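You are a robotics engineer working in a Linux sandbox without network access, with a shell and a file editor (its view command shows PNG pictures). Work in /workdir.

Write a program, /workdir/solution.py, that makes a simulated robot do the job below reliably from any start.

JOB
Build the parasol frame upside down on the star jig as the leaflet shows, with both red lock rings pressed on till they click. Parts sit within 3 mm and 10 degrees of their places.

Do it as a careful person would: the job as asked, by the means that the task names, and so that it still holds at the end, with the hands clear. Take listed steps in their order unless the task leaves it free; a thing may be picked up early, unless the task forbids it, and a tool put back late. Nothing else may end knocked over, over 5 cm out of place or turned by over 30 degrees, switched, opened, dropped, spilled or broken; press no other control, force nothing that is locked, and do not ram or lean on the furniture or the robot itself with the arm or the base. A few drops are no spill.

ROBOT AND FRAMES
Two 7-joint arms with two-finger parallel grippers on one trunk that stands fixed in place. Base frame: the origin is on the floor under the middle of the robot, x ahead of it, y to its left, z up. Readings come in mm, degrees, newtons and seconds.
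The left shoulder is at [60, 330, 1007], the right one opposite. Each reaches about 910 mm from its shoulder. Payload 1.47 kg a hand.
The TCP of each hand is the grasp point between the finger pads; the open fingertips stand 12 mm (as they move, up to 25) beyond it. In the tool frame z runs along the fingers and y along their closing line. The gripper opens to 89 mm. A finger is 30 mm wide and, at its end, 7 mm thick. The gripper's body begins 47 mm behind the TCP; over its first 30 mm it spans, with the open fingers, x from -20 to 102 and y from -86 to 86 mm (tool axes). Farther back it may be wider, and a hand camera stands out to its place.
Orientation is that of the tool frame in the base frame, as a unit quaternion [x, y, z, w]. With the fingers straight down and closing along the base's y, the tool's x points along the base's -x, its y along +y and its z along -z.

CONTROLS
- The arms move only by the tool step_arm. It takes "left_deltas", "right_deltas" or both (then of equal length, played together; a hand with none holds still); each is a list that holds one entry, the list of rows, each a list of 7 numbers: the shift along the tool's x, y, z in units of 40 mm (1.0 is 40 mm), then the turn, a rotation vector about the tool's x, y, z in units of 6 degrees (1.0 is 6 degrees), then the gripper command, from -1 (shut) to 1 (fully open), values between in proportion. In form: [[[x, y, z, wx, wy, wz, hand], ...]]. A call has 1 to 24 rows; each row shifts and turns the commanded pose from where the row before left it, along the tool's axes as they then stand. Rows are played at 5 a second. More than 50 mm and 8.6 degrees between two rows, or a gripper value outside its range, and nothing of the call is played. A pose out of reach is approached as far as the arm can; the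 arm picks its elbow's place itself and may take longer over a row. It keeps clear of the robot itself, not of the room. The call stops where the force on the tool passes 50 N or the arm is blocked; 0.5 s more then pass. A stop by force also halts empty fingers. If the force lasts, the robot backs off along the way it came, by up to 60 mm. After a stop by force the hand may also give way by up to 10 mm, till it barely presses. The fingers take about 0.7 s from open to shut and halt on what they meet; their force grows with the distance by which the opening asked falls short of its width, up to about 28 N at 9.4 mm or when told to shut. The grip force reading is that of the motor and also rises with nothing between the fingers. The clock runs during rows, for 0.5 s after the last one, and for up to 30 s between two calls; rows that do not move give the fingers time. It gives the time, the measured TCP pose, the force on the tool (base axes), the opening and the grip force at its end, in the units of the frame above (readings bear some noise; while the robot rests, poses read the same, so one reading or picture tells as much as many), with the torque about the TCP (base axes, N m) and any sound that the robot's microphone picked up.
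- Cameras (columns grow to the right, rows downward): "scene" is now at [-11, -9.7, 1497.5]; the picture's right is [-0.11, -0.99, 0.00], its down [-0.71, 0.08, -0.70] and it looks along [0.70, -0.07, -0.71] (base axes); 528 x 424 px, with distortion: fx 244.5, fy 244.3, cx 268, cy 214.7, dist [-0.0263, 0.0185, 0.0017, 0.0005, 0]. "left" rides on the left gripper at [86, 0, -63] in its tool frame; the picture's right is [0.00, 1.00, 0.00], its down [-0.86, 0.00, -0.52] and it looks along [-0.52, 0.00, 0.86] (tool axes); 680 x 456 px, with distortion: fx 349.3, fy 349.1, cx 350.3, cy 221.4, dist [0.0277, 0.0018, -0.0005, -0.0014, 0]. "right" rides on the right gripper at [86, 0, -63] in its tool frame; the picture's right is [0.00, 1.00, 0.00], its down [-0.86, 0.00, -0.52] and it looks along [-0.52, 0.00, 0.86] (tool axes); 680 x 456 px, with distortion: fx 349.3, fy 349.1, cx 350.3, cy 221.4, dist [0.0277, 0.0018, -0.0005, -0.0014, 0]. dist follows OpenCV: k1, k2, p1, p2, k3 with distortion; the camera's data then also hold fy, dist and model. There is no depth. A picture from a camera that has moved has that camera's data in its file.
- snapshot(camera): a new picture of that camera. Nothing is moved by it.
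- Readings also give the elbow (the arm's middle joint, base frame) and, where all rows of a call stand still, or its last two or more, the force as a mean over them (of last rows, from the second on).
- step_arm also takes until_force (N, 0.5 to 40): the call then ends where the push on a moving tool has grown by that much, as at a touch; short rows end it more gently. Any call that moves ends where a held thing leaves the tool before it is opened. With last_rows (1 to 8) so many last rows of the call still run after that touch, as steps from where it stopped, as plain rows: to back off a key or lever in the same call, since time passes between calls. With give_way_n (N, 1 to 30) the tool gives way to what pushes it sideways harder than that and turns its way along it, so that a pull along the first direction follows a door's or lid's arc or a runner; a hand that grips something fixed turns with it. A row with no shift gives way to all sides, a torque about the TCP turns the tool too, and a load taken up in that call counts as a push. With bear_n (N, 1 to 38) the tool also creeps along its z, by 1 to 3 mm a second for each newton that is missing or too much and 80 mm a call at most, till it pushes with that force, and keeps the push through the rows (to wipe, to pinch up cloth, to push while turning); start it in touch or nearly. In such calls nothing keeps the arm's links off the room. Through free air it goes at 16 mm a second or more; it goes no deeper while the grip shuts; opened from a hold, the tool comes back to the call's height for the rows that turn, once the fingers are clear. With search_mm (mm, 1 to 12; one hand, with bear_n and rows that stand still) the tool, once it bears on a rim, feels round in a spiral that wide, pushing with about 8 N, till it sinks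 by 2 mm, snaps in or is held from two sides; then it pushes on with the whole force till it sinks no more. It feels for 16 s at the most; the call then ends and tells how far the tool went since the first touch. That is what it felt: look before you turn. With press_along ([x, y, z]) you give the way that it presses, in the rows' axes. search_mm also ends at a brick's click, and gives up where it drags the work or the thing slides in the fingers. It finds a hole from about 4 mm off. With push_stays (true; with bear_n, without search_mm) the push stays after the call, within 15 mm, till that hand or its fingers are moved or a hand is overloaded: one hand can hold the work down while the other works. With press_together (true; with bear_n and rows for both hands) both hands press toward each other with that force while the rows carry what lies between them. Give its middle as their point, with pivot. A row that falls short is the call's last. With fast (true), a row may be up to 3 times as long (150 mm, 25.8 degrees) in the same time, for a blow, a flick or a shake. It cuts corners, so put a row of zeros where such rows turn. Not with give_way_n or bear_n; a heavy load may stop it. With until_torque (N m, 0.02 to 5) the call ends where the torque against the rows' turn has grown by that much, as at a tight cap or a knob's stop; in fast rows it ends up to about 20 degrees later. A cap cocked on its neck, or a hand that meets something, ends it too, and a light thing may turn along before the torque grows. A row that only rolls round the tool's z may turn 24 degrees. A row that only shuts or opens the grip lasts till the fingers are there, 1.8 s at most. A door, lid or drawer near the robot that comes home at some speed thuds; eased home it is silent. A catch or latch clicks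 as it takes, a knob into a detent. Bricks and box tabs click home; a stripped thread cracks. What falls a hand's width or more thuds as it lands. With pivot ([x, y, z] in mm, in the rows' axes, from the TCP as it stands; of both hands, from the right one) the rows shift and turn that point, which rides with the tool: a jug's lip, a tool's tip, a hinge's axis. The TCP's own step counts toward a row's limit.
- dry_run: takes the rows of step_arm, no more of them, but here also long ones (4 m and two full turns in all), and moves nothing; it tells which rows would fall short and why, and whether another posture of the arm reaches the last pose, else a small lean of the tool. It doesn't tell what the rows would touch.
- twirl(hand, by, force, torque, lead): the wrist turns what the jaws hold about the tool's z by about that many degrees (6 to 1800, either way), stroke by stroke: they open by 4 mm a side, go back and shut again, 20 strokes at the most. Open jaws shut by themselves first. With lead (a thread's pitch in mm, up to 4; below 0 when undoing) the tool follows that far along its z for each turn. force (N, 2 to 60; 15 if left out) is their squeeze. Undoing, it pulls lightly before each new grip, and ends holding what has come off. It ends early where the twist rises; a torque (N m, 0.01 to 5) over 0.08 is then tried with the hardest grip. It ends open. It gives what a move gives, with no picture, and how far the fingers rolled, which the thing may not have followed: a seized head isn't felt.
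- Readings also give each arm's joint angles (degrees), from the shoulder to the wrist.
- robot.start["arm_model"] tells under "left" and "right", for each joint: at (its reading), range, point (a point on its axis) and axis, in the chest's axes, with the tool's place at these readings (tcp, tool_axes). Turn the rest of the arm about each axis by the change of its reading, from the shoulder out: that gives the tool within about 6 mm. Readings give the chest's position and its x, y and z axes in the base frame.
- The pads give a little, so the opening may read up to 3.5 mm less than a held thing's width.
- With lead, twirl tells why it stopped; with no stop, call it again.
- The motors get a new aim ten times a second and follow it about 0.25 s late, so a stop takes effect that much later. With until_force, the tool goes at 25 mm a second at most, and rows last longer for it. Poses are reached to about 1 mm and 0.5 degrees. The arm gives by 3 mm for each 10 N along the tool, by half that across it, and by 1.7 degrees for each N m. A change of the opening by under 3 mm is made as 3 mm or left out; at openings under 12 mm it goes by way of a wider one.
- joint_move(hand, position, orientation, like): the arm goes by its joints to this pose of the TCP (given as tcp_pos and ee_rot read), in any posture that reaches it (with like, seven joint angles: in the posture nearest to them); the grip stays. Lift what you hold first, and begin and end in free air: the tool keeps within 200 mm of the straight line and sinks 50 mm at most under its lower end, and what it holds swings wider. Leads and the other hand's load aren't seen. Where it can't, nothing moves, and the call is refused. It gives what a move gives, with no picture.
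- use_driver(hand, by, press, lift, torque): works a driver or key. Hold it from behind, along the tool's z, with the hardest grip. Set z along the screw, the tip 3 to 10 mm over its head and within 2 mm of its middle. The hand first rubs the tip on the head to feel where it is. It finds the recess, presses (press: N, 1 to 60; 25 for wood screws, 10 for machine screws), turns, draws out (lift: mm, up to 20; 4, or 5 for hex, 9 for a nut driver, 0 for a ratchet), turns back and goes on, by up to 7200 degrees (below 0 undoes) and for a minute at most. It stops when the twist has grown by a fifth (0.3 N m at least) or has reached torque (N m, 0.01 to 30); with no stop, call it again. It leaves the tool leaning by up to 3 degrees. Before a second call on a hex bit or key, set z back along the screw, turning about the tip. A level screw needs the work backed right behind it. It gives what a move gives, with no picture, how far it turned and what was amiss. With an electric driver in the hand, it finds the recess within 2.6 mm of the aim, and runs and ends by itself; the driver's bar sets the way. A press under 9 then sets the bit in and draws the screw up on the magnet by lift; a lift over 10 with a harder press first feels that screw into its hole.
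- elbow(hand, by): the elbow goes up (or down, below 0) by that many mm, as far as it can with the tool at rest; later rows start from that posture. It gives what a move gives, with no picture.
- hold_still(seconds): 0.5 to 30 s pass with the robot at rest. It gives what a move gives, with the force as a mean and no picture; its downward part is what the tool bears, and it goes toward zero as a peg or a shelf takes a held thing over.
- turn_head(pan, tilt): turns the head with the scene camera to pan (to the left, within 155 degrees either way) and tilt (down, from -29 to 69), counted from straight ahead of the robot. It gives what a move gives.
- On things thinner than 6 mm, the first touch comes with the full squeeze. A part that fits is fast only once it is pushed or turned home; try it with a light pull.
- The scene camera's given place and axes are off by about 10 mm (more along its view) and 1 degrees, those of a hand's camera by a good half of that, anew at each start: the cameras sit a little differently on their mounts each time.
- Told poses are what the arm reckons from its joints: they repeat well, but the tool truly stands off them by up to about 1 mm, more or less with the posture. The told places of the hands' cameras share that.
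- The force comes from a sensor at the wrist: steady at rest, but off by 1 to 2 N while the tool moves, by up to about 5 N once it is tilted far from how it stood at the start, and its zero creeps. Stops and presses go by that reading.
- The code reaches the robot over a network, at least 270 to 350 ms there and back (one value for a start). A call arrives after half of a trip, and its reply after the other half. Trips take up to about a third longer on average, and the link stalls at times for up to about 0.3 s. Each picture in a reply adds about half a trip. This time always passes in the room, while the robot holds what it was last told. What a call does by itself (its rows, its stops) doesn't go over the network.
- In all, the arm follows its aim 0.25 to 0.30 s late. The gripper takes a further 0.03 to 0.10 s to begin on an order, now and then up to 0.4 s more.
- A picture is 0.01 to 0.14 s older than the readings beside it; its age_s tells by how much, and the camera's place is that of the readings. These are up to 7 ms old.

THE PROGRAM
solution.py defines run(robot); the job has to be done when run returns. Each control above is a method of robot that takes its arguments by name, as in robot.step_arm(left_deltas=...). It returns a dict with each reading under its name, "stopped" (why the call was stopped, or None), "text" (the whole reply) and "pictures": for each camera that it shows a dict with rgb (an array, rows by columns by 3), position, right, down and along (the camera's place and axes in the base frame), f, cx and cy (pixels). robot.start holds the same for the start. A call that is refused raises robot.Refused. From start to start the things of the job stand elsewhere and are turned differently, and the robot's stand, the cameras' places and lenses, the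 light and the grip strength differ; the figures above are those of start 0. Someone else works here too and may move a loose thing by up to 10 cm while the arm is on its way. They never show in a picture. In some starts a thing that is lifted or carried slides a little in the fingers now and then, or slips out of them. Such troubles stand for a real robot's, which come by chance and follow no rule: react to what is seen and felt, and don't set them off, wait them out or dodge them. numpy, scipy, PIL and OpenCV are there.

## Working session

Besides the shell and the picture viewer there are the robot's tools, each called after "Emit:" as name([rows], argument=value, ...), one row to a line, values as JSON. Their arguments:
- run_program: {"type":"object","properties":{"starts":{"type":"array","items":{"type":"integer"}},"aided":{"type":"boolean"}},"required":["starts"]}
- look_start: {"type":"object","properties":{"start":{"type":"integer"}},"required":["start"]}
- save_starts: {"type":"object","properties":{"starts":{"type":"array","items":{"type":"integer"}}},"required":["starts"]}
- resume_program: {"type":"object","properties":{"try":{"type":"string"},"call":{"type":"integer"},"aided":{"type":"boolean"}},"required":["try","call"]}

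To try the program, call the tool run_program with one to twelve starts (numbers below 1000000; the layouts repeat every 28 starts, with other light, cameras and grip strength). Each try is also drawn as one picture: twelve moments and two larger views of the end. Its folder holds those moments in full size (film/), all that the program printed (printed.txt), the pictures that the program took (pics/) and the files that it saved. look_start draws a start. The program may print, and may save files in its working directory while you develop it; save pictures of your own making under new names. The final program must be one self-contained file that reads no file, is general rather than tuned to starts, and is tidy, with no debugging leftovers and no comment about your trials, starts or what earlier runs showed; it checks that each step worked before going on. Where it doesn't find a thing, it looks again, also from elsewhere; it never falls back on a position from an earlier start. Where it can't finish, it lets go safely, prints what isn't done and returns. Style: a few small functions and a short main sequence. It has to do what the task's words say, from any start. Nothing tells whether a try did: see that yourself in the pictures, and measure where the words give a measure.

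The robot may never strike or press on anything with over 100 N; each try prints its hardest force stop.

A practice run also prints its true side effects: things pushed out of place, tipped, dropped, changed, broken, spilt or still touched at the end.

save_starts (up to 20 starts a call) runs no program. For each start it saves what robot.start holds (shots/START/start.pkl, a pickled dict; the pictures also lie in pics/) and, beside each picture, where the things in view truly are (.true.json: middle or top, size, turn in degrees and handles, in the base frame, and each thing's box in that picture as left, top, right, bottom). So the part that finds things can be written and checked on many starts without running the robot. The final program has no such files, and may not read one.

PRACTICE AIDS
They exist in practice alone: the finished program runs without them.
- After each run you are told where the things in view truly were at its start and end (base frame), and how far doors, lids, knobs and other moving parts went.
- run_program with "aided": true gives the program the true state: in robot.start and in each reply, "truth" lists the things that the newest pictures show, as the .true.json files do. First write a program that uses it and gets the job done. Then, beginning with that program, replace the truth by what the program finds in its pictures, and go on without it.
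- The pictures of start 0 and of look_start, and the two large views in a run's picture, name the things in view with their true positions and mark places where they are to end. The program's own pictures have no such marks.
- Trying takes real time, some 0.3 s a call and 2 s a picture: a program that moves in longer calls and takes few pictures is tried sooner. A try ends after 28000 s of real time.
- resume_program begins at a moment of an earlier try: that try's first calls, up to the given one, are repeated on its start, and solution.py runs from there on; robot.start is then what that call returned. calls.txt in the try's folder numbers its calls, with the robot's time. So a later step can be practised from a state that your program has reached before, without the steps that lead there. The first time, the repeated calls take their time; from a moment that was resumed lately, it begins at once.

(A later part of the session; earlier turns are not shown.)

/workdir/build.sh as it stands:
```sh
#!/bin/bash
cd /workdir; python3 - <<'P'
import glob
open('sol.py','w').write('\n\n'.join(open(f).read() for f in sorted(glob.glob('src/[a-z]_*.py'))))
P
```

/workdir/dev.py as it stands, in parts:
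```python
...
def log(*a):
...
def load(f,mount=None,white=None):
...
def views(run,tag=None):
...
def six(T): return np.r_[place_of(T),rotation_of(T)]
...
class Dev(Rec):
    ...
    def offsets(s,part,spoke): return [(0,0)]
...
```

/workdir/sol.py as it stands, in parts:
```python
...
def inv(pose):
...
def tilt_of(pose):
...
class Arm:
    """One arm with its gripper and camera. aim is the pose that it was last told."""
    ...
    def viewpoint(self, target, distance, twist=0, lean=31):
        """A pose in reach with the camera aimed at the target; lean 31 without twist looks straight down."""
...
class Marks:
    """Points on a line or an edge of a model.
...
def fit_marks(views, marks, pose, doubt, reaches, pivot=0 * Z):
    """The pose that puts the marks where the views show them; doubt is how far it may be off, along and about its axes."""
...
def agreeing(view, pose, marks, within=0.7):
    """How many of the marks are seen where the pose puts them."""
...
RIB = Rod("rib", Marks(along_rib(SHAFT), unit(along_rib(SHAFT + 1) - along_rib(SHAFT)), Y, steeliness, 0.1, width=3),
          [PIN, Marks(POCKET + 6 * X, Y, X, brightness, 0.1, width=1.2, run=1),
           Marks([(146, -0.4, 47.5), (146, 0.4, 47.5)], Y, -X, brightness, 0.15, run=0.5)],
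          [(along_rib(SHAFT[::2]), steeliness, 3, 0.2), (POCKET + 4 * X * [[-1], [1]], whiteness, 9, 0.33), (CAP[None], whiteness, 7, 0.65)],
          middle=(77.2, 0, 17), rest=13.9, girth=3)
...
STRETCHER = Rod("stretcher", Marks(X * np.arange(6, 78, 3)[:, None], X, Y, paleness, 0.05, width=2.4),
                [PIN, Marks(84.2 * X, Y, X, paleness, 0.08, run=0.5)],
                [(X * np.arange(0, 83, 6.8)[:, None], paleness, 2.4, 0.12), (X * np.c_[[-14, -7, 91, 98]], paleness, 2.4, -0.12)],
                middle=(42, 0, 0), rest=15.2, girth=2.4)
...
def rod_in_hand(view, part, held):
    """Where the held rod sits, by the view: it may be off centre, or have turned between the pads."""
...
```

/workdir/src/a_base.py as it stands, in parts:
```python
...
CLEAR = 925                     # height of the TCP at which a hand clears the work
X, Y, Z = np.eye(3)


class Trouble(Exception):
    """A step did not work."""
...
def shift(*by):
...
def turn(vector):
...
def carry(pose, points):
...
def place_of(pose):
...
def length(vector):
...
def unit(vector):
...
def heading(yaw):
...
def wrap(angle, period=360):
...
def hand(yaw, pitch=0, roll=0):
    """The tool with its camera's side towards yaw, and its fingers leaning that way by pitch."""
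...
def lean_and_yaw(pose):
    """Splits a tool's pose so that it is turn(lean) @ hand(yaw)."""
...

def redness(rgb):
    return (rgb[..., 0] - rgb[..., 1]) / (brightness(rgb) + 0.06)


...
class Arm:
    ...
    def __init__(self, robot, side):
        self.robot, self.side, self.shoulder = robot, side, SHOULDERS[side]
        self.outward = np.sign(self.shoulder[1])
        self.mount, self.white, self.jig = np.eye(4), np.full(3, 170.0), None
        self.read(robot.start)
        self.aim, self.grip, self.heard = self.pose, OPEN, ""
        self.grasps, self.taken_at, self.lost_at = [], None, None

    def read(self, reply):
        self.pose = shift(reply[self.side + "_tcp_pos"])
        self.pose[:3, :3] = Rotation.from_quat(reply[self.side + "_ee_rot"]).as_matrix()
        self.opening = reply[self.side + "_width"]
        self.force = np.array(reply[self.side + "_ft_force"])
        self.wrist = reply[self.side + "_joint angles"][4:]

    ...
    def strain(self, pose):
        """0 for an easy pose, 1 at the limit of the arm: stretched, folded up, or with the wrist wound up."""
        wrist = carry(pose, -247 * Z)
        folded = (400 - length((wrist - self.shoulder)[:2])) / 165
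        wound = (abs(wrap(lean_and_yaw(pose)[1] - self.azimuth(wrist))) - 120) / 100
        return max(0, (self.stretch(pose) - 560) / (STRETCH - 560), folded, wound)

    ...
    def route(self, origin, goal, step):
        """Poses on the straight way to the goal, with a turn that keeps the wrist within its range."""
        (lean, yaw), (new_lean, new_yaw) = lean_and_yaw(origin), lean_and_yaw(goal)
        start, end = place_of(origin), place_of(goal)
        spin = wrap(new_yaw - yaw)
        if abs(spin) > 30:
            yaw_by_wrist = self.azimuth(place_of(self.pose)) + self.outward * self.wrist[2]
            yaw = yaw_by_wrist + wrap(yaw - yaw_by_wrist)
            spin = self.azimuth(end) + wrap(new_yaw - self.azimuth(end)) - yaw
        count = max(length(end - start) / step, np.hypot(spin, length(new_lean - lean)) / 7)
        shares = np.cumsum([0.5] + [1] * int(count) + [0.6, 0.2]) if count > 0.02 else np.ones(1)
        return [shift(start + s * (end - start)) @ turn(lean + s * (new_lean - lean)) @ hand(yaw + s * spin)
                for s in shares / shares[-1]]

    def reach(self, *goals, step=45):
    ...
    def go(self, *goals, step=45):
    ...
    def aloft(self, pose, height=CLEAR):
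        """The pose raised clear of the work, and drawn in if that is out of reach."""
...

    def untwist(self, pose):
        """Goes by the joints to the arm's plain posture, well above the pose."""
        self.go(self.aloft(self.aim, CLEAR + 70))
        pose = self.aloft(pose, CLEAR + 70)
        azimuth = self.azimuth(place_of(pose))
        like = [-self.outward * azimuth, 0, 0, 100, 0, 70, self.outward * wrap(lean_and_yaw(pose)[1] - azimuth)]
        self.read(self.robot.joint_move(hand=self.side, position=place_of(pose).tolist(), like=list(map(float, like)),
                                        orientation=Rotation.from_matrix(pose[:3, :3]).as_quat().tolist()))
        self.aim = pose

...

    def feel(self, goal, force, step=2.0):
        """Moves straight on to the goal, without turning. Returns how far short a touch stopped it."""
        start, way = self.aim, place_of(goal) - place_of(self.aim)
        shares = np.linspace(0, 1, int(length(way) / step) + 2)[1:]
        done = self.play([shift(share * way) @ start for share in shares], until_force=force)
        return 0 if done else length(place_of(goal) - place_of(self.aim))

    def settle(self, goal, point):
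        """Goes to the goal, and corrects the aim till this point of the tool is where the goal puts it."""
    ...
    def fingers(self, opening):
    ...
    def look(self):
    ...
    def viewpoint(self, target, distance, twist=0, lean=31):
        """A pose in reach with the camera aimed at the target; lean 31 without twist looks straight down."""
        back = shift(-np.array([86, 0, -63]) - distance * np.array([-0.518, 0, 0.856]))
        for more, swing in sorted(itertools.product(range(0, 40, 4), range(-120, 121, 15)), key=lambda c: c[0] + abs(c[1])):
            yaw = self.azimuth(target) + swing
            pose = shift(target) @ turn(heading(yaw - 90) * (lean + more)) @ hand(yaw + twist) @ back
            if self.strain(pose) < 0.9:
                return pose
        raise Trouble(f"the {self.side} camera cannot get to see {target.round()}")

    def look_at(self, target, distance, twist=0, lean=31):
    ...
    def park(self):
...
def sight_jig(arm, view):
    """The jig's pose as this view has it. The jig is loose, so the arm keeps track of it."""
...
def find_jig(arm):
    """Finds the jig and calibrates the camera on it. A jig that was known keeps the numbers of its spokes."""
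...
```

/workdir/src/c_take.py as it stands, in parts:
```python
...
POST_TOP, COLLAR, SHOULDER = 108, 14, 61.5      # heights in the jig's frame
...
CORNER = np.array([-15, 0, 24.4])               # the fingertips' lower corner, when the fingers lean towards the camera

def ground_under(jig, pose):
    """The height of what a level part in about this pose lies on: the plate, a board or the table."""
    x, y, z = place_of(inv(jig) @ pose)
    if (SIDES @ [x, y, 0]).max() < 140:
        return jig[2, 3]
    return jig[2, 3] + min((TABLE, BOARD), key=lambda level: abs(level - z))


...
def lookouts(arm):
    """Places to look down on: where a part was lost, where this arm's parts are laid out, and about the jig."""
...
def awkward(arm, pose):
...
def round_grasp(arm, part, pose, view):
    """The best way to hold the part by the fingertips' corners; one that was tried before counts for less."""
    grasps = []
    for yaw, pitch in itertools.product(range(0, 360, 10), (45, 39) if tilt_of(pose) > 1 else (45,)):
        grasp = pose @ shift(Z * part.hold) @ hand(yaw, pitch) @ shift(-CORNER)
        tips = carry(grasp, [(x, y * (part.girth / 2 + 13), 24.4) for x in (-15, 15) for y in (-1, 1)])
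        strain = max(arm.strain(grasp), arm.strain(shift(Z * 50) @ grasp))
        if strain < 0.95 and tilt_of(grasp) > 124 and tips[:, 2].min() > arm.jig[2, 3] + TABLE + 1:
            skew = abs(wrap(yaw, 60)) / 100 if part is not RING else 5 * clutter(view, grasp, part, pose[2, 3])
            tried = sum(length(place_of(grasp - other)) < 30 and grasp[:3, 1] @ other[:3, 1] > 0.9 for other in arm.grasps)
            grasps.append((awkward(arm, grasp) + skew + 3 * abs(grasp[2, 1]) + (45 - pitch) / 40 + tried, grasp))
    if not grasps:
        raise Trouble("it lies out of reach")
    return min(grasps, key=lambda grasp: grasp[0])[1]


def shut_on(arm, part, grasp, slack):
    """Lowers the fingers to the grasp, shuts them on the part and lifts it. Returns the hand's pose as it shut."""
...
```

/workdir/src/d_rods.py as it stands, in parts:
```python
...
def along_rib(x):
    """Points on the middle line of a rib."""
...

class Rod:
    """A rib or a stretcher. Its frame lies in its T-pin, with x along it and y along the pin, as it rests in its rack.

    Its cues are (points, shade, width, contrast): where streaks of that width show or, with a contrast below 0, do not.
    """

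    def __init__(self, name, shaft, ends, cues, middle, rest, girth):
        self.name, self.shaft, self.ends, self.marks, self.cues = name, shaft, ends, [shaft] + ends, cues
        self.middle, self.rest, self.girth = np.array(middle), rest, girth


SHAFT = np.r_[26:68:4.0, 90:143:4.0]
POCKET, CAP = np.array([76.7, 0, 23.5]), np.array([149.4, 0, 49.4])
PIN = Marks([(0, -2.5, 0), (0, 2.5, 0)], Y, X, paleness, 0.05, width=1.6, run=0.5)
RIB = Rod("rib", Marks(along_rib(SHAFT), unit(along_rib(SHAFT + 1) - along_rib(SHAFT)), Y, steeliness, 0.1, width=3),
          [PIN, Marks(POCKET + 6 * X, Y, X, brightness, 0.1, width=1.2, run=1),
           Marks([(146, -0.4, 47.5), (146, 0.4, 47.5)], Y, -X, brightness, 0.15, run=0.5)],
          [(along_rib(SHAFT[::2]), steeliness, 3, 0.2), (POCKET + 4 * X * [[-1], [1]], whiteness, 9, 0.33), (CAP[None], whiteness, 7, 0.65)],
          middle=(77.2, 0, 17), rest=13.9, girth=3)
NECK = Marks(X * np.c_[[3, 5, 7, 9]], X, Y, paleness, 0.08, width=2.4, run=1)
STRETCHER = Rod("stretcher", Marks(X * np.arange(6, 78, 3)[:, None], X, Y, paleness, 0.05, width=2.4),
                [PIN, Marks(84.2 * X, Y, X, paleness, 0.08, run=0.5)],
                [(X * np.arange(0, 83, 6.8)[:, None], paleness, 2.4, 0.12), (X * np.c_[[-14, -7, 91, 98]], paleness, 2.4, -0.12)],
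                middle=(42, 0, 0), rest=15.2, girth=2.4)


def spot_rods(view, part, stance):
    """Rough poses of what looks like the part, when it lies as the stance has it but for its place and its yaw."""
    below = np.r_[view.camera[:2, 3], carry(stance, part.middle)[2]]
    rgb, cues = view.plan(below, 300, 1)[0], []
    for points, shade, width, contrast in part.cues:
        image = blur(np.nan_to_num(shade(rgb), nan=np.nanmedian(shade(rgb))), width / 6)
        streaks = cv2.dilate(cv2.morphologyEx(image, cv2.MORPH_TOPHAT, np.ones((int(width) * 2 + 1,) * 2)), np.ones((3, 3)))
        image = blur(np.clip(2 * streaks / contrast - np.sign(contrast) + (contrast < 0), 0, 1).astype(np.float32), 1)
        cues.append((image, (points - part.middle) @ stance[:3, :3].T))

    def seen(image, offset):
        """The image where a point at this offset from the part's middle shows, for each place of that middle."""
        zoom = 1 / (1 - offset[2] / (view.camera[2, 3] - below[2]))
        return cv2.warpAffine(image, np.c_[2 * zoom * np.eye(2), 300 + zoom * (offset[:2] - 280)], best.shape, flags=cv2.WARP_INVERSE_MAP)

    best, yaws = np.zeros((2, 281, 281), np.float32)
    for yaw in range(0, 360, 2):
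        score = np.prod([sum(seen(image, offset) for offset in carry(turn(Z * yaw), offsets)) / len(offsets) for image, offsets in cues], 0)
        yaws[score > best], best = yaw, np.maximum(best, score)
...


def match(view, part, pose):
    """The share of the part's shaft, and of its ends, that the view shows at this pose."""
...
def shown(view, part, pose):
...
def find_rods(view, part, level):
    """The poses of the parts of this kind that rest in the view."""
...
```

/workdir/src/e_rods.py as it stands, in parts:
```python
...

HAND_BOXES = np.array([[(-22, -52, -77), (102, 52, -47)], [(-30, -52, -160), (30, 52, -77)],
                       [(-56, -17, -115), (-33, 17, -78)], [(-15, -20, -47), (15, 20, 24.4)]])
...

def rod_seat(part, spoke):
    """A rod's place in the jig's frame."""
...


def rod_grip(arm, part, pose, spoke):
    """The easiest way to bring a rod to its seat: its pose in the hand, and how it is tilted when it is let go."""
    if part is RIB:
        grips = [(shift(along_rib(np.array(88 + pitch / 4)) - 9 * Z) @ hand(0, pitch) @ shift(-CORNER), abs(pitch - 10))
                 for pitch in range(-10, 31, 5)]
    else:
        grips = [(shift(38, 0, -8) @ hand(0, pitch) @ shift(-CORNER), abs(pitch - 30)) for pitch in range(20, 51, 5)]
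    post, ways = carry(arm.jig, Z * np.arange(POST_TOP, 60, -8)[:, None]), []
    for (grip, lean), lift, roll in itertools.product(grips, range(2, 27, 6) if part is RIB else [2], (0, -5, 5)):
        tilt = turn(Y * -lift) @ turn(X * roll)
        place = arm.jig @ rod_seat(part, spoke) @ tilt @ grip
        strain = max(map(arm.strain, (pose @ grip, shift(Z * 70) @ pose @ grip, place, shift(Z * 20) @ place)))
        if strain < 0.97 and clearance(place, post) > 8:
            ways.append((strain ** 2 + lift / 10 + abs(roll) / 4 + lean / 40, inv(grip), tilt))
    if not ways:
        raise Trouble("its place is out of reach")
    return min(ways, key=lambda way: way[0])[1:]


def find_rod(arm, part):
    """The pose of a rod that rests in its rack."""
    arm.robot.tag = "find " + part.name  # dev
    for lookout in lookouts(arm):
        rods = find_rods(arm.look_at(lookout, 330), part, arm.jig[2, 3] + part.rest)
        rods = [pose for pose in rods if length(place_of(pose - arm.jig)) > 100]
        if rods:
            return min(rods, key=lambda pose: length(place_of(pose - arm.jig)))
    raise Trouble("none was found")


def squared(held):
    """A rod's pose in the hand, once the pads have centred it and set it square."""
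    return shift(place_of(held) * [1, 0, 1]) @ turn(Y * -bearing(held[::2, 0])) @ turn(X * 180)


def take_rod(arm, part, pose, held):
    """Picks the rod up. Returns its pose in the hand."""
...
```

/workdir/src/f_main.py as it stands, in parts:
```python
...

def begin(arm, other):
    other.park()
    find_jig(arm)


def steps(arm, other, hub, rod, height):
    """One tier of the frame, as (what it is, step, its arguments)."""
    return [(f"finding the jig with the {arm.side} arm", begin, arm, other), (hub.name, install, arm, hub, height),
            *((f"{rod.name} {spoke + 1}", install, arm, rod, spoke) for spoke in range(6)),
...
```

View /workdir/pics/a.png

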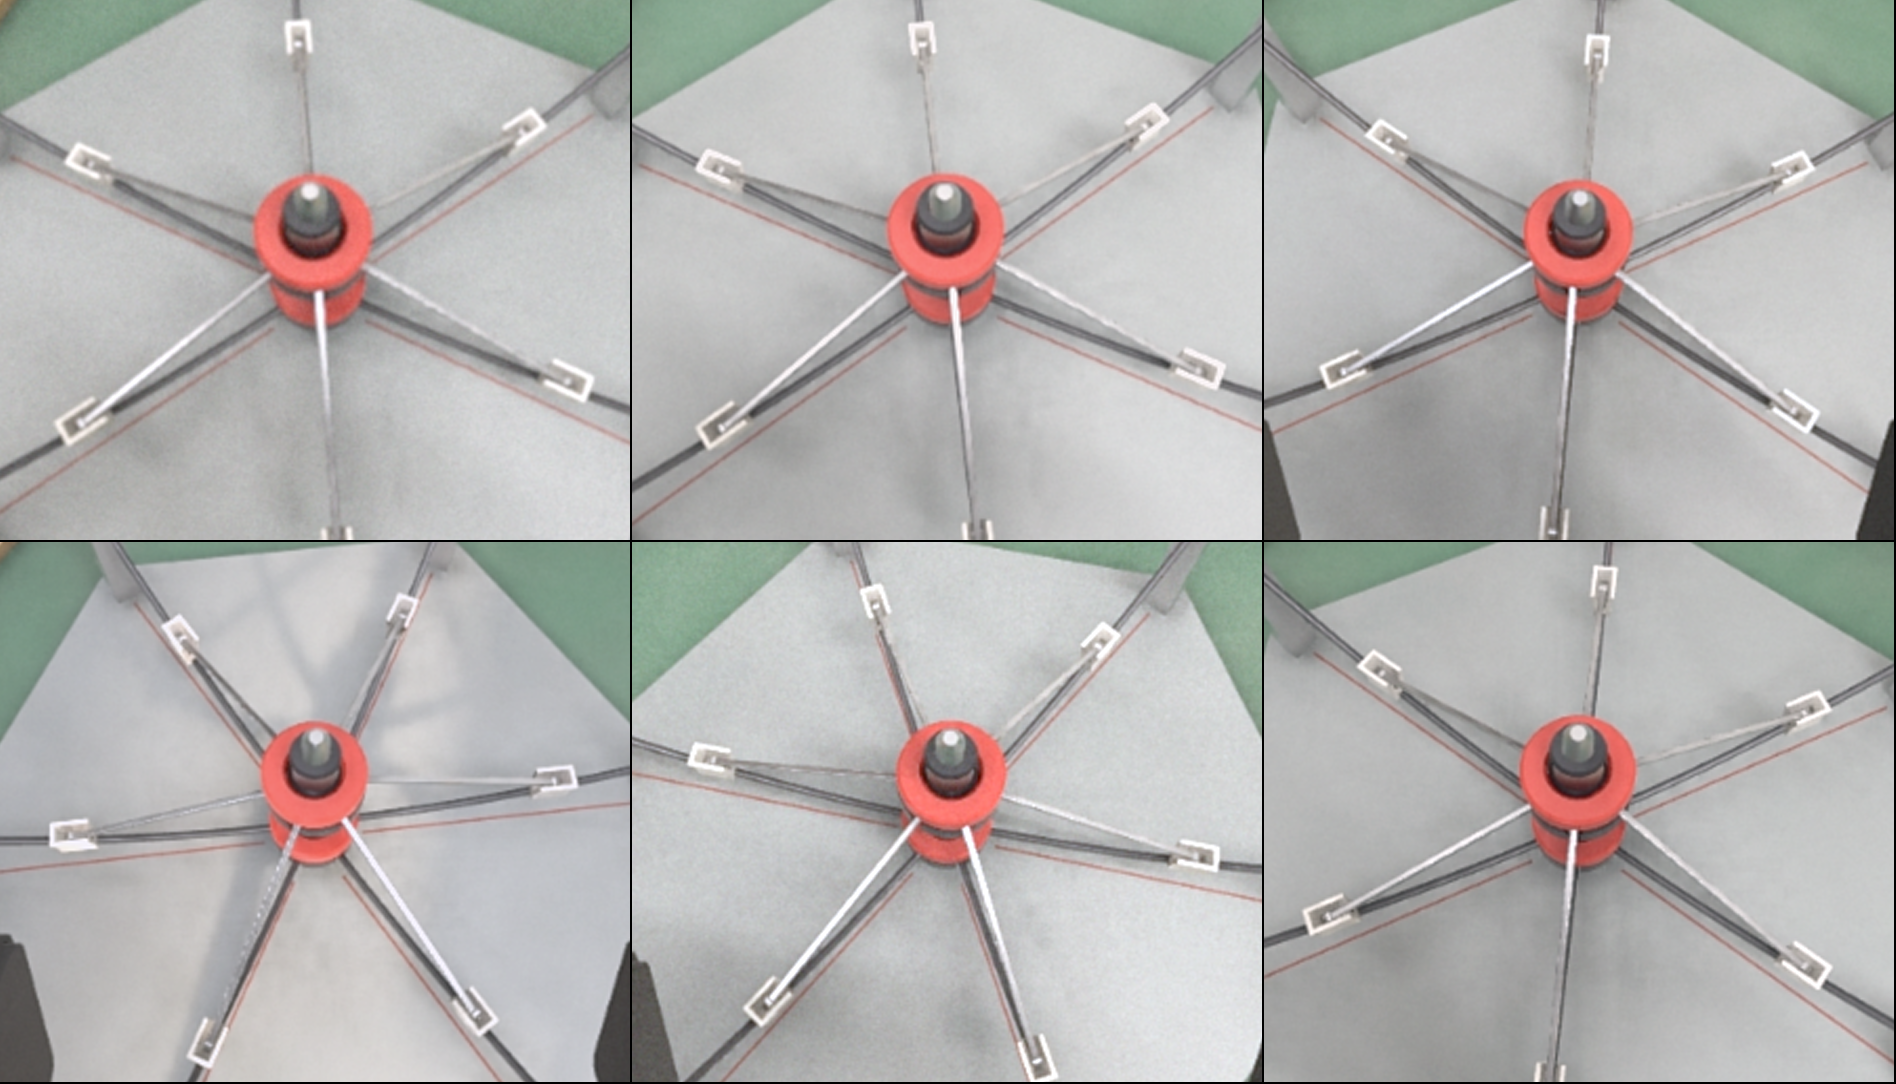

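```bash
cd /workdir && cp -r src old/src_026 && python3 - <<'E'
from dev import *
rows=[]
for d in sorted(glob.glob('runs/02[56]_start*')):
  for kind,part in (('rib',RIB),('stretcher',STRETCHER)):
    out=[]
    for v in views(d,'inhand '+kind)[:6]:
        held=v.d['extra']['held']; w=v.d['opening']
        y1=rod_in_hand(v,part,held)[1,3]
        v.free[:]=1
        marks=[Marks([(15,s*(w/2+8.1),z) for z in (12,14,16,18,20)],Z,s*Y,darkness,0.1) for s in(-1,1)]
        p=fit_marks([v],marks,v.tool,[0,2,0,0,0,0],(3,2))
        y2=(inv(v.tool)@p)[1,3]
        out.append(f"{y1:4.1f}/{y2:4.1f}({agreeing(v,p,marks)})")
    if out: print(d[5:],kind[:3],' '.join(out))
E
```

```text
025_start0 rib  0.2/-1.3(5)  0.5/-0.9(5)  0.3/-1.0(5)  0.2/-1.0(5)  0.7/-0.8(5)  0.1/-1.4(5)
025_start0 str -0.3/ 1.3(5) -0.3/ 1.2(5) -0.3/ 1.1(5) -0.5/ 1.0(5) -0.0/ 1.3(5)  0.4/-1.0(5)
025_start10 rib  0.1/-1.2(5)  0.0/-1.4(5) -0.9/ 0.6(5)  0.0/ 0.2(5) -0.9/ 0.6(5) -0.0/-1.1(5)
025_start10 str -0.2/-1.2(5) -0.3/ 1.2(5) -0.5/ 1.1(5) -1.3/ 0.2(5) -1.1/ 0.2(5)  0.1/ 1.3(5)
026_start1 rib  0.6/-0.5(5)  1.1/-0.1(5)  0.8/-0.5(5)  0.1/-1.0(5) -0.3/ 0.9(5) -0.3/ 1.1(5)
026_start1 str  0.3/-0.7(5)
026_start11 rib  0.5/-0.7(5)  0.8/-0.6(5)  0.1/-1.1(5)  0.1/ 1.1(5) -0.4/ 0.8(5)  0.2/-1.0(5)
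026_start11 str  0.0/-1.1(5)  0.6/-0.9(5)  1.0/-0.5(5)  0.4/-0.9(5)  0.2/-1.3(5)  0.2/ 1.2(5)
026_start12 rib -0.8/ 0.6(5) -1.1/ 0.2(5)
026_start13 rib  0.3/-1.0(5)  0.4/-1.0(5)  0.4/-1.2(5)  0.1/ 1.5(5) -0.3/ 1.0(5) -0.4/ 1.1(5)
026_start13 str  0.0/ 1.3(5) -0.1/-1.3(5)  0.1/-1.0(5)  0.3/-1.1(5) -0.3/-1.3(6)  0.0/ 1.0(5)
026_start14 rib -0.8/ 0.8(5) -0.9/ 0.5(5) -1.6/-0.1(5) -1.1/ 0.3(5) -0.7/ 0.7(5) -0.5/ 1.1(5)
026_start14 str  0.2/ 1.4(5) -0.2/-1.4(5) -0.3/ 1.2(5) -0.8/ 0.8(5) -0.4/ 1.2(5) -0.1/ 1.2(5)
026_start15 rib -0.1/ 1.1(5)  0.2/-1.2(5) -0.1/-1.2(5)
026_start4 rib -0.9/ 0.5(5) -0.8/ 0.7(5) -0.6/ 0.5(5)  0.2/ 0.6(5) -0.8/ 0.7(5) -1.0/ 0.4(5)
026_start5 rib  0.6/-0.7(5)  0.4/-1.0(5)  0.1/-1.3(5) -0.2/ 1.0(5) -0.5/ 0.9(5) -0.2/ 1.2(5)
026_start5 str  0.3/-1.1(5)  1.5/-0.7(5)  0.1/-1.2(5)  0.1/ 1.3(5) -0.2/ 1.0(5)  0.1/ 1.0(5)
026_start7 rib -0.6/ 0.8(5) -1.0/ 0.6(5) -0.8/ 0.7(5) -0.1/ 0.9(5) -0.0/ 0.5(5)  0.2/ 0.7(5)
026_start8 rib -0.2/ 1.1(5) -1.0/ 0.4(5) -0.3/ 1.0(5)
026_start9 rib  0.6/-0.7(5)  0.0/ 2.6(6)  0.0/ 1.7(5)  0.0/-0.4(3)  0.0/-0.5(5) -0.0/ 0.0(3)
```

```bash
cd /workdir && python3 - <<'E'
import re
def sub(f,a,b,c=1):
    s=open('src/'+f).read(); assert a in s,(f,a[:60]); open('src/'+f,'w').write(s.replace(a,b,c))
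def between(f,a,b,new):
    s=open('src/'+f).read(); i=s.index(a); j=s.index(b,i) if b else len(s); open('src/'+f,'w').write(s[:i]+new+s[j:])
A='a_base.py'
sub(A,'self.wrist = reply[self.side + "_joint angles"][4:]','self.joints = np.array(reply[self.side + "_joint angles"])')
sub(A,'self.outward * self.wrist[2]','self.outward * self.joints[6]')
sub(A,'self.grasps, self.taken_at, self.lost_at = [], None, None','self.racked, self.grasps, self.taken_at, self.lost_at = [], [], None, None')
sub(A,'''        folded = (400 - length((wrist - self.shoulder)[:2])) / 165
''','''        folded = (400 - min(length((wrist - self.shoulder)[:2]), length((place_of(pose) - self.shoulder)[:2]) + 40)) / 165
''')
between(A,'    def untwist(self','    def feel(self','''    def flipped(self):
        """Whether the shoulder or the wrist has turned over, towards the limits of its joints."""
        return (abs(self.joints[[0, 2]]) > [120, 100]).any() or abs(self.joints[4]) > 90 and self.joints[5] < 0

    def unwind(self, goal):
        """Goes by the joints to the arm's plain posture: well above the goal, or else on the way to it."""
        azimuth = self.azimuth(place_of(goal))
        halfway = shift(self.shoulder + 420 * heading(azimuth)) @ hand(azimuth)
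        if not self.reach(self.aloft(self.aim, CLEAR + 70)):
            self.reach(halfway)
        for pose in (self.aloft(goal, CLEAR + 70), halfway):
            like = self.outward * np.array([-azimuth, 0, 0, 0, 0, 0, wrap(lean_and_yaw(pose)[1] - azimuth)]) + [0, 0, 0, 100, 0, 70, 0]
            with contextlib.suppress(self.robot.Refused):
                self.read(self.robot.joint_move(hand=self.side, position=place_of(pose).tolist(), like=like.tolist(),
                                                orientation=Rotation.from_matrix(pose[:3, :3]).as_quat().tolist()))
                self.aim = pose
                return self.go(self.aloft(goal))
        raise Trouble(f"the {self.side} arm finds no way to {place_of(goal).round()}")

    def travel(self, goal):
        """Goes up, over and down to the goal."""
        if self.flipped() or not self.reach(self.aloft(self.aim), self.aloft(goal)) or self.flipped():
            self.unwind(goal)
        if length(place_of(goal - self.aim)) > 2:
            self.go(goal)

''')
sub(A,'''            if self.strain(pose) < 0.9:
                return pose
''','''            pose = shift(max(LOWEST - pose[2, 3], 0) * unit(carry(pose, LENS) - target)) @ pose
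            if self.strain(pose) < 0.9:
                return pose
''')
sub(A,'back = shift(-np.array([86, 0, -63]) - distance','back = shift(-LENS - distance')
sub(A,'X, Y, Z = np.eye(3)\n','''LOWEST = 855                    # the lowest that the TCP goes for a look
LENS = np.array([86, 0, -63])   # the place of a hand's camera in the tool's frame
X, Y, Z = np.eye(3)
''')
sub(A,'''def redness(rgb):''','''def dimness(rgb):
    """Darkness to which the red lines do not add."""
    return -rgb[..., 0]


def redness(rgb):''')

# ---- rods: seeing
D='d_rods.py'
between(D,'class Rod:','def spot_rods','''class Rod:
    """A rib or a stretcher. Its frame lies in its T-pin, with x along it and y along the pin, as it rests in its rack.

    shaft and ends are its marks in the rack, laid those on the jig. Its cues are (points, shade, width, contrast):
    where streaks of that width show or, with a contrast below 0, do not. rack holds the tops of what stands about it there.
    """

    def __init__(self, name, shaft, ends, laid, cues, middle, end, rest, girth, rack):
        self.name, self.shaft, self.ends, self.marks, self.laid, self.cues = name, shaft, ends, [shaft] + ends, laid, cues
        self.middle, self.end, self.rest, self.girth = np.array(middle), np.array(end), rest, girth
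        self.rack = [(x, y, z) for x, z in rack for y in (-7, 7)]


def rib_shaft(x, shade):
    return Marks(along_rib(x), unit(along_rib(x + 1) - along_rib(x)), Y, shade, 0.1, width=3)


SHAFT = np.r_[26:68:4.0, 90:143:4.0]
POCKET, CAP = np.array([76.7, 0, 23.5]), np.array([149.4, 0, 49.4])
PIN = Marks([(0, -2.5, 0), (0, 2.5, 0)], Y, X, paleness, 0.05, width=1.6, run=0.5)
POCKET_END = Marks(POCKET + 6 * X, Y, X, brightness, 0.1, width=1.2, run=1)
RIB = Rod("rib", rib_shaft(SHAFT, steeliness),
          ends=[PIN, POCKET_END, Marks([(146, -0.4, 47.5), (146, 0.4, 47.5)], Y, -X, brightness, 0.15, run=0.5)],
          laid=[PIN, POCKET_END, rib_shaft(SHAFT - 8 * (SHAFT < 68), dimness)],
          cues=[(along_rib(SHAFT[::2]), steeliness, 3, 0.2), (POCKET + 4 * X * [[-1], [1]], whiteness, 9, 0.33), (CAP[None], whiteness, 7, 0.65)],
          middle=(77.2, 0, 17), end=(140, 0, 43), rest=13.9, girth=3, rack=[(-7, 8), (17, 6), (132, 49), (141, 49)])
NECK = Marks(X * np.c_[[3, 5, 7, 9]], X, Y, paleness, 0.08, width=2.4, run=1)
EYE = [Marks(83 * X, along, across, brightness, 0.08, width=2, run=0.3) for along, across in ((X, Y), (Y, X))]
STRETCHER = Rod("stretcher", Marks(X * np.arange(6, 78, 3)[:, None], X, Y, paleness, 0.05, width=2.4),
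                ends=[PIN, Marks(84.2 * X, Y, X, paleness, 0.08, run=0.5)],
                laid=[PIN, NECK, *EYE],
                cues=[(X * np.arange(0, 83, 6.8)[:, None], paleness, 2.4, 0.12), (X * np.c_[[-14, -7, 91, 98]], paleness, 2.4, -0.12)],
                middle=(42, 0, 0), end=(83, 0, 0), rest=15.2, girth=2.4, rack=[(15, 3), (70, 3)])


''')

# ---- obstacles go before the handling of rounds
C='c_take.py'
sub(C,'''def ground_under(jig, pose):''','''def obstacles(arm):
    """The tops of what stands in the hand's way: the jig's post, its forks and ribs, and the rack."""
    spoke = [(0, 0, POST_TOP), (60, 0, 52), (88, 0, 46), (118, 0, 48), (142, -6, 74), (142, 6, 74), (163, 0, 74)]
    return np.concatenate([carry(arm.jig @ turn(Z * yaw), spoke) for yaw in range(0, 360, 60)] + arm.racked)


def clearance(pose, opening, tops):
    """How near the hand, on its way down to this pose, comes to what stands under the tops; below 0 where they meet."""
    boxes = np.array([(-22, 102, 50 + 0.41 * opening, -77, -47), (-30, 30, 52, -160, -77), (-56, -33, 17, -115, -78),
                      (-15, 15, opening / 2 + 27, -47, -10), (-15, 15, opening / 2 + 15, -10, 16), (-15, 15, opening / 2 + 8, 16, 24.4)])
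    x, y, z = carry(inv(pose), (tops - Z * np.arange(0, 61, 10)[:, None, None]).reshape(-1, 3)).T[..., None]
    back, front, side, top, bottom = boxes.T
    outside = np.stack([np.maximum(back - x, x - front), abs(y) - side, np.maximum(top - z, z - bottom)], -1)
    return (length(outside.clip(0)) + outside.max(-1).clip(max=0)).min()


def crowding(pose, opening, tops):
    """A cost that grows as the hand gets within 8 mm of something."""
    return max(8 - clearance(pose, opening, tops), 0) / 4


def ground_under(jig, pose):''')
sub(C,'''    grasps = []
    for yaw, pitch''','''    grasps, tops = [], obstacles(arm)
    for yaw, pitch''')
sub(C,'''            grasps.append((awkward(arm, grasp) + skew + 3 * abs(grasp[2, 1]) + (45 - pitch) / 40 + tried, grasp))''',
'''            crowd = crowding(grasp, part.girth + 10, tops) + crowding(shift(Z * 50) @ grasp, part.girth + 30, tops)
            grasps.append((awkward(arm, grasp) + skew + 3 * abs(grasp[2, 1]) + (45 - pitch) / 40 + tried + crowd, grasp))''')

E_='e_rods.py'
between(E_,'HAND_BOXES =','def rod_seat','')
between(E_,'def rod_grip','def squared','''def rod_grip(arm, part, pose, spoke):
    """The easiest way to bring a rod to its seat: its pose in the hand, and how it is tilted when it is let go."""
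    if part is RIB:
        grips = [(shift(along_rib(np.array(88 + pitch / 4)) - 9 * Z) @ hand(0, pitch) @ shift(-CORNER), abs(pitch - 10))
                 for pitch in range(-10, 31, 5)]
    else:
        grips = [(shift(38, 0, -8) @ hand(0, pitch) @ shift(-CORNER), abs(pitch - 30)) for pitch in range(20, 51, 5)]
    tops, ways = obstacles(arm), []
    for (grip, lean), lift, roll in itertools.product(grips, range(2, 27, 6) if part is RIB else [2], (0, -5, 5)):
        tilt = turn(Y * -lift) @ turn(X * roll)
        place = arm.jig @ rod_seat(part, spoke) @ tilt @ grip
        strain = max(map(arm.strain, (pose @ grip, shift(Z * 70) @ pose @ grip, place, shift(Z * 20) @ place)))
        if strain < 0.97 and clearance(place, part.girth, tops[:1]) > 8:
            crowd = crowding(pose @ grip, 15, tops[tops[:, 2] > carry(pose @ grip, CORNER)[2] + 25])
            ways.append((strain ** 2 + lift / 10 + abs(roll) / 4 + lean / 40 + crowd, inv(grip), tilt))
    if not ways:
        raise Trouble("its place is out of reach")
    return min(ways, key=lambda way: way[0])[1:]


def racked_rods(arm, part):
    """The poses of the rods that rest in their rack, the nearest to the jig first."""
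    arm.robot.tag = "find " + part.name  # dev
    for lookout in lookouts(arm):
        rods = find_rods(arm.look_at(lookout, 330), part, arm.jig[2, 3] + part.rest)
        rods = [pose for pose in rods if length(place_of(pose - arm.jig)) > 100]
        if rods:
            return sorted(rods, key=lambda pose: length(place_of(pose - arm.jig)))
    raise Trouble("none was found")


''')
between(E_,'def take_rod',None,'''def close_on_rod(arm, part, pose, held):
    """Looks again from just above a rod in its rack. Returns its pose."""
    arm.robot.tag = "pre " + part.name  # dev
    arm.grip = 32
    arm.travel(shift(Z * 45) @ pose @ inv(held))
    view = arm.look()
    seen = fit_marks([view], part.marks, pose, [4, 4, 0, 0, 0, 3], (7, 4, 2))
    log('pre', six(inv(pose) @ seen), match(view, part, seen))
    if not shown(view, part, seen):
        raise Trouble("it has moved")
    return seen


def off_centre(view, opening):
    """How far the shut fingers stand to one side, by their outline."""
    view.free[:] = 1
    edges = [Marks([(15, side * (opening / 2 + 9.4), z) for z in range(12, 21, 2)], Z, side * Y, darkness, 0.1) for side in (-1, 1)]
    return (inv(view.tool) @ fit_marks([view], edges, view.tool, 2 * np.eye(6)[1], (3, 2)))[1, 3]


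def insert(arm, part, held, spoke, tilt):
    """Lays the held rod's pin into its slot, tries it with a light pull, and lets go."""
    arm.robot.tag = f"high {part.name} {spoke}"  # dev
    seat = rod_seat(part, spoke) @ tilt
    arm.travel(arm.aloft(arm.jig @ seat @ inv(held)))
    out, across = (sight_jig(arm, arm.look()) @ turn(Z * 60 * spoke))[:3, :2].T
    for outward, aside in arm.robot.offsets(part, spoke):
        arm.go(shift(Z * 21 + 1.5 * out) @ arm.jig @ seat @ inv(held), step=30)
        arm.robot.tag, arm.robot.extra = f"inhand {part.name} {spoke}", dict(held=held, S=seat)  # dev
        view = arm.look()
        jig = sight_jig(arm, view)
        F = jig @ turn(Z * 60 * spoke)  # dev
        held[1, 3] = off_centre(view, arm.opening)
        log('in hand', 0, held[1, 3], outward, aside)
        goal, pin = shift(outward * out + aside * across) @ jig @ seat @ inv(held), place_of(held)
        arm.go(shift(Z * 10.5 + 1.5 * out) @ goal, step=10)
        arm.settle(shift(Z * 7.5) @ goal, pin)
        log('  pin ', carry(inv(F) @ arm.pose, pin), arm.force @ F[:3, :3])
        short = arm.feel(shift(-13 * Z) @ arm.aim, 4, step=1.2)
        log('  down', short, carry(inv(F) @ arm.pose, pin), arm.force @ F[:3, :3])
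        seated, free = arm.aim, arm.force
        arm.go(shift(3.5 * out) @ seated, step=1)
        caught = (free - arm.force) @ out
        log('  pull', caught, carry(inv(F) @ arm.pose, pin), arm.force @ F[:3, :3])
        arm.go(seated, step=5)
        break
    arm.fingers(13)
    arm.go(shift(Z * 40) @ arm.aim, step=20)


def bring_rod(arm, part, spoke, astray):
    """Takes a rod from the rack, or the one that lies astray on the spoke, and lays it in."""
    pose = racked_rods(arm, part)[0] if astray is None else astray
    held, tilt = rod_grip(arm, part, pose, spoke)
    log('plan', six(held), six(tilt))
    if astray is None:
        pose = close_on_rod(arm, part, pose, held)
    else:
        arm.grip = 15
        arm.travel(shift(Z * 45) @ pose @ inv(held))
    arm.grip = 15
    insert(arm, part, squared(inv(shut_on(arm, part, pose @ inv(held), 2)) @ pose), spoke, tilt)


def spoke_views(arm, part, spoke):
    """Looks down on a spoke from above and from either side. The jig in each view sets its camera right."""
    arm.robot.tag = f"after {part.name} {spoke}"  # dev
    jig = arm.jig
    middle, across = carry(jig @ rod_seat(part, spoke), 35 * X), (jig @ rod_seat(part, spoke))[:3, 1]
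    for aside in np.array([0, 80, -80]) * np.copysign(1, across @ (arm.shoulder - middle)):
        view = arm.look_at(middle + aside * across - abs(aside) / 3 * heading(arm.azimuth(middle)), 225)
        view.camera = jig @ inv(sight_jig(arm, view)) @ view.camera
        yield view


def on_spoke(arm, part, spoke):
    """Whether a rod sits where it belongs; and its pose, if there is one on this spoke at all."""
    seat, views = arm.jig @ rod_seat(part, spoke), []
    for view in spoke_views(arm, part, spoke):
        views.append(view)
        pose = fit_marks(views, part.laid, seat, [4, 4, 4, 0, 3, 3], (7, 4, 2))
        shares = [agreeing(view, pose, part.laid, 1) / sum(len(marks.points) for marks in part.laid) for view in views]
        off = carry(inv(seat) @ pose, [0 * X, part.end]) - [0 * X, part.end]
        log('on_spoke', off.ravel(), np.array(shares))
        if sum(share > 0.35 for share in shares) > 1 and (abs(off) < 2.4).all():
            return True, pose
    return False, pose if max(shares) > 0.45 else None
''')
F='f_main.py'
sub(F,'''def begin(arm, other):
    other.park()
    find_jig(arm)
''','''def begin(arm, other, rod):
    """Gets the other arm out of the way, and finds the jig and the rack."""
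    other.park()
    find_jig(arm)
    arm.racked = [carry(pose, rod.rack) for pose in racked_rods(arm, rod)]
''')
sub(F,'begin, arm, other), ','begin, arm, other, rod), ')
E
./build.sh; cat t_plan.py; ls shots | wc -l
```

```text
from dev import *
HAND_BOXES=np.array([[(-22,-52,-77),(102,52,-47)],[(-30,-52,-160),(30,52,-77)],[(-56,-17,-115),(-33,17,-78)],[(-15,-20,-47),(15,20,24.4)]])
def clearance(pose,points):
    p=carry(inv(pose),points)[:,None]
    return length(np.maximum(HAND_BOXES[:,0]-p,p-HAND_BOXES[:,1]).clip(0)).min()
class Rb: start={s+k:v for s in('left','right') for k,v in {'_tcp_pos':[0,0,0],'_ee_rot':[0,1,0,0],'_width':0,'_ft_force':[0,0,0],'_joint angles':[0]*7}.items()}
L,R=Arm(Rb,'left'),Arm(Rb,'right')
for s in range(28):
    T=json.load(open(f'shots/{s}/pics/000_scene.true.json')); T=T['things'] if isinstance(T,dict) else T
    j=[t for t in T if 'jig' in t['name']][0]
    jig=shift(j['centre'][:2],745.8)@turn(Z*j['yaw'])
    post=carry(jig,Z*np.arange(108,60,-8)[:,None])
    out=[]
    for arm,name in ((L,'rib'),(R,'stretcher')):
        rest=shift(j['centre'][0]+(-66 if name=='rib' else -20),j['centre'][1]+(285 if name=='rib' else -330),760)
        o=[]
        for k in range(6):
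            best=None
            if name=='rib': opts=itertools.product(range(-15,21,5),(0,6,12,18,24),(0,-5,5))
            else: opts=itertools.product(range(20,51,5),(0,),(0,-5,5,-10,10))
            for p,b,r in opts:
                if name=='rib': tool=shift(77.2,0,17)@hand(0,p)@shift(11,0,-21.5); seat=jig@turn(Z*60*k)@shift(11,0,19)
                else: tool=shift(38,0,-8)@hand(0,p)@shift(-CORNER); seat=jig@turn(Z*60*k)@shift(11,0,66.5)@turn(Y*23)
                place=seat@turn(Y*-b)@turn(X*r)@tool
                st=max(arm.strain(rest@tool),arm.strain(shift(Z*70)@rest@tool),arm.strain(place),arm.strain(shift(Z*20)@place)); c=clearance(place,post)-4
                cost=100*(st>0.95)+100*(c<4)+st**2+b/10+abs(r)/4+abs(p-(0 if name=='rib' else 35))/40
                if best is None or cost<best[0]: best=(cost,p,b,r,st,c)
            o.append(('!' if best[0]>99 else '')+'%d/%d/%d'%best[1:4]+('(%.2f)'%best[4] if best[4]>.8 else ''))
        out.append(' '.join(o))
    print(s,j['centre'][:2],' | '.join(out))
28
```

```bash
cd /workdir && python3 - <<'E'
def sub(f,a,b,c=1):
    s=open('src/'+f).read(); assert a in s,(f,a[:60]); open('src/'+f,'w').write(s.replace(a,b,c))
E_='e_rods.py'
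sub(E_,'''    """Looks down on a spoke from above and from either side. The jig in each view sets its camera right."""''','''    """Looks down on a spoke from above and from either side. The views come in the jig's frame."""''')
sub(E_,'''    jig = arm.jig
    middle, across = carry(jig @ rod_seat(part, spoke), 35 * X), (jig @ rod_seat(part, spoke))[:3, 1]
''','''    seat = arm.jig @ rod_seat(part, spoke)
    middle, across = carry(seat, 35 * X), seat[:3, 1]
''')
sub(E_,'view.camera = jig @ inv(sight_jig','view.camera = inv(sight_jig')
sub(E_,'seat, views = arm.jig @ rod_seat(part, spoke), []','seat, views = rod_seat(part, spoke), []')
sub(E_,'''            return True, pose
    return False, pose if max''','''            return True, None
    return False, arm.jig @ pose if max''')
E
./build.sh; cat > t_plan.py <<'E'
from dev import *
class Rb: start={s+k:v for s in('left','right') for k,v in {'_tcp_pos':[0,0,0],'_ee_rot':[0,1,0,0],'_width':0,'_ft_force':[0,0,0],'_joint angles':[0]*7}.items()}
L,R=Arm(Rb,'left'),Arm(Rb,'right')
for s in range(28):
    T=[]
    for f in glob.glob(f'shots/{s}/pics/*.true.json'):
        t=json.load(open(f)); T+=t['things'] if isinstance(t,dict) else t
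    j=[t for t in T if 'jig' in t['name']][0]
    jig=shift(j['centre'][:2],745.8)@turn(Z*wrap(j['yaw']+30,60)); L.jig=R.jig=jig
    out=[]
    for arm,part in ((L,RIB),(R,STRETCHER)):
        rods=[shift(t['centre'][:2],745.8+part.rest)@turn(Z*t['yaw'])@shift(-(75.5 if part is RIB else 41.5),0,0) for t in T if t['name'].endswith(part.name)]
        rods.sort(key=lambda p:length(place_of(p-jig)))
        arm.racked=[carry(p,part.rack) for p in rods]
        tops=obstacles(arm); p=rods[0]
        held,tilt=rod_grip(arm,part,p,0); g=p@inv(held); tp=tops[tops[:,2]>carry(g,CORNER)[2]+25]
        lean=[]
        for k in range(6):
            seat=jig@rod_seat(part,k); middle,across=carry(seat,35*X),seat[:3,1]
            for aside in np.array([0,80,-80])*np.copysign(1,across@(arm.shoulder-middle)):
                vp=arm.viewpoint(middle+aside*across-abs(aside)/3*heading(arm.azimuth(middle)),225); lean.append(180-tilt_of(vp))
        out.append(f"{part.name[:3]} d={length(place_of(p@shift(part.middle)-jig)):.0f} pitch {180-tilt_of(g):.0f} clr {clearance(g,15,tp):.0f} pre {clearance(shift(Z*45)@g,32,tp):.0f} lean {max(lean):.0f}")
    print(s,j['centre'][:2],round(j['yaw']),' | '.join(out))
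E
python3 t_plan.py
```

```text
0 [615.0, -65.0] -90 rib d=204 pitch 30 clr 11 pre 24 lean 31 | str d=229 pitch 30 clr 41 pre 61 lean 31
1 [565.0, -65.0] -90 rib d=250 pitch 20 clr 11 pre 20 lean 31 | str d=205 pitch 30 clr 21 pre 43 lean 31
2 [665.0, 35.0] -90 rib d=217 pitch 30 clr 11 pre 24 lean 31 | str d=237 pitch 40 clr 52 pre 55 lean 31
3 [565.0, -115.0] -90 rib d=220 pitch 25 clr 11 pre 22 lean 31 | str d=251 pitch 30 clr 53 pre 77 lean 31
4 [515.0, -65.0] -90 rib d=227 pitch 10 clr 13 pre 16 lean 31 | str d=264 pitch 30 clr 63 pre 75 lean 31
5 [446.0, 35.0] 98 rib d=249 pitch 10 clr 13 pre 16 lean 31 | str d=254 pitch 30 clr 60 pre 72 lean 31
6 [515.0, -15.0] -90 rib d=244 pitch 10 clr 13 pre 16 lean 31 | str d=218 pitch 30 clr 21 pre 44 lean 31
7 [615.0, -65.0] -90 rib d=206 pitch 30 clr 11 pre 24 lean 31 | str d=208 pitch 30 clr 37 pre 55 lean 31
8 [515.0, -15.0] -90 rib d=227 pitch 10 clr 13 pre 16 lean 31 | str d=219 pitch 30 clr 43 pre 58 lean 31
9 [665.0, -65.0] -90 rib d=227 pitch 30 clr 11 pre 24 lean 31 | str d=246 pitch 35 clr 52 pre 64 lean 31
10 [665.0, -65.0] -90 rib d=215 pitch 30 clr 11 pre 24 lean 31 | str d=235 pitch 35 clr 50 pre 59 lean 31
11 [577.0, -9.0] -172 rib d=227 pitch 15 clr 11 pre 17 lean 31 | str d=222 pitch 40 clr 1 pre 13 lean 31
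12 [565.0, 35.0] -90 rib d=227 pitch 10 clr 13 pre 16 lean 31 | str d=261 pitch 30 clr 70 pre 91 lean 31
13 [415.0, -15.0] -90 rib d=210 pitch 10 clr 13 pre 16 lean 31 | str d=272 pitch 20 clr 78 pre 87 lean 31
14 [615.0, 85.0] -90 rib d=221 pitch 10 clr 12 pre 15 lean 31 | str d=233 pitch 40 clr 28 pre 49 lean 31
15 [565.0, 35.0] -90 rib d=246 pitch 10 clr 13 pre 16 lean 31 | str d=212 pitch 30 clr 30 pre 50 lean 31
16 [615.0, -115.0] -90 rib d=219 pitch 30 clr 11 pre 24 lean 31 | str d=237 pitch 30 clr 45 pre 55 lean 31
17 [665.0, -15.0] -90 rib d=208 pitch 30 clr 11 pre 24 lean 31 | str d=216 pitch 40 clr 18 pre 34 lean 31
18 [665.0, -115.0] -90 rib d=220 pitch 25 clr 11 pre 22 lean 31 | str d=222 pitch 30 clr 46 pre 58 lean 31
19 [565.0, 85.0] -90 rib d=218 pitch 10 clr 13 pre 16 lean 31 | str d=223 pitch 30 clr 27 pre 42 lean 31
20 [615.0, -65.0] -90 rib d=227 pitch 30 clr 11 pre 24 lean 31 | str d=231 pitch 30 clr 43 pre 64 lean 31
21 [565.0, -15.0] -90 rib d=204 pitch 10 clr 13 pre 16 lean 31 | str d=224 pitch 30 clr 24 pre 42 lean 31
22 [615.0, -15.0] -90 rib d=227 pitch 25 clr 11 pre 22 lean 31 | str d=221 pitch 30 clr 41 pre 57 lean 31
23 [715.0, -15.0] -90 rib d=214 pitch 20 clr 11 pre 19 lean 31 | str d=226 pitch 40 clr 29 pre 44 lean 31
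24 [615.0, -15.0] -90 rib d=246 pitch 25 clr 11 pre 22 lean 31 | str d=223 pitch 30 clr 46 pre 62 lean 31
25 [615.0, -15.0] -90 rib d=227 pitch 25 clr 11 pre 22 lean 31 | str d=209 pitch 30 clr 36 pre 41 lean 31
26 [565.0, 35.0] -90 rib d=227 pitch 10 clr 13 pre 16 lean 31 | str d=213 pitch 30 clr 32 pre 50 lean 31
27 [665.0, 85.0] -90 rib d=221 pitch 25 clr 11 pre 22 lean 31 | str d=224 pitch 40 clr 55 pre 51 lean 31
```

```bash
cd /workdir && cat > solution.py <<'E'
import sys; sys.path.insert(0,'/workdir')
from dev import *
class Off(Dev):
    used=set()
    def offsets(s,part,spoke):
        if (part.name,spoke) in s.used: return [(0,0)]
        s.used.add((part.name,spoke))
        return [[(2.5,0),(-2.5,0),(0,2),(4,0),(0,-3),(-4,0)][spoke]]
def run(robot):
    go(Off(robot))
E
```

```text
(no output)
```

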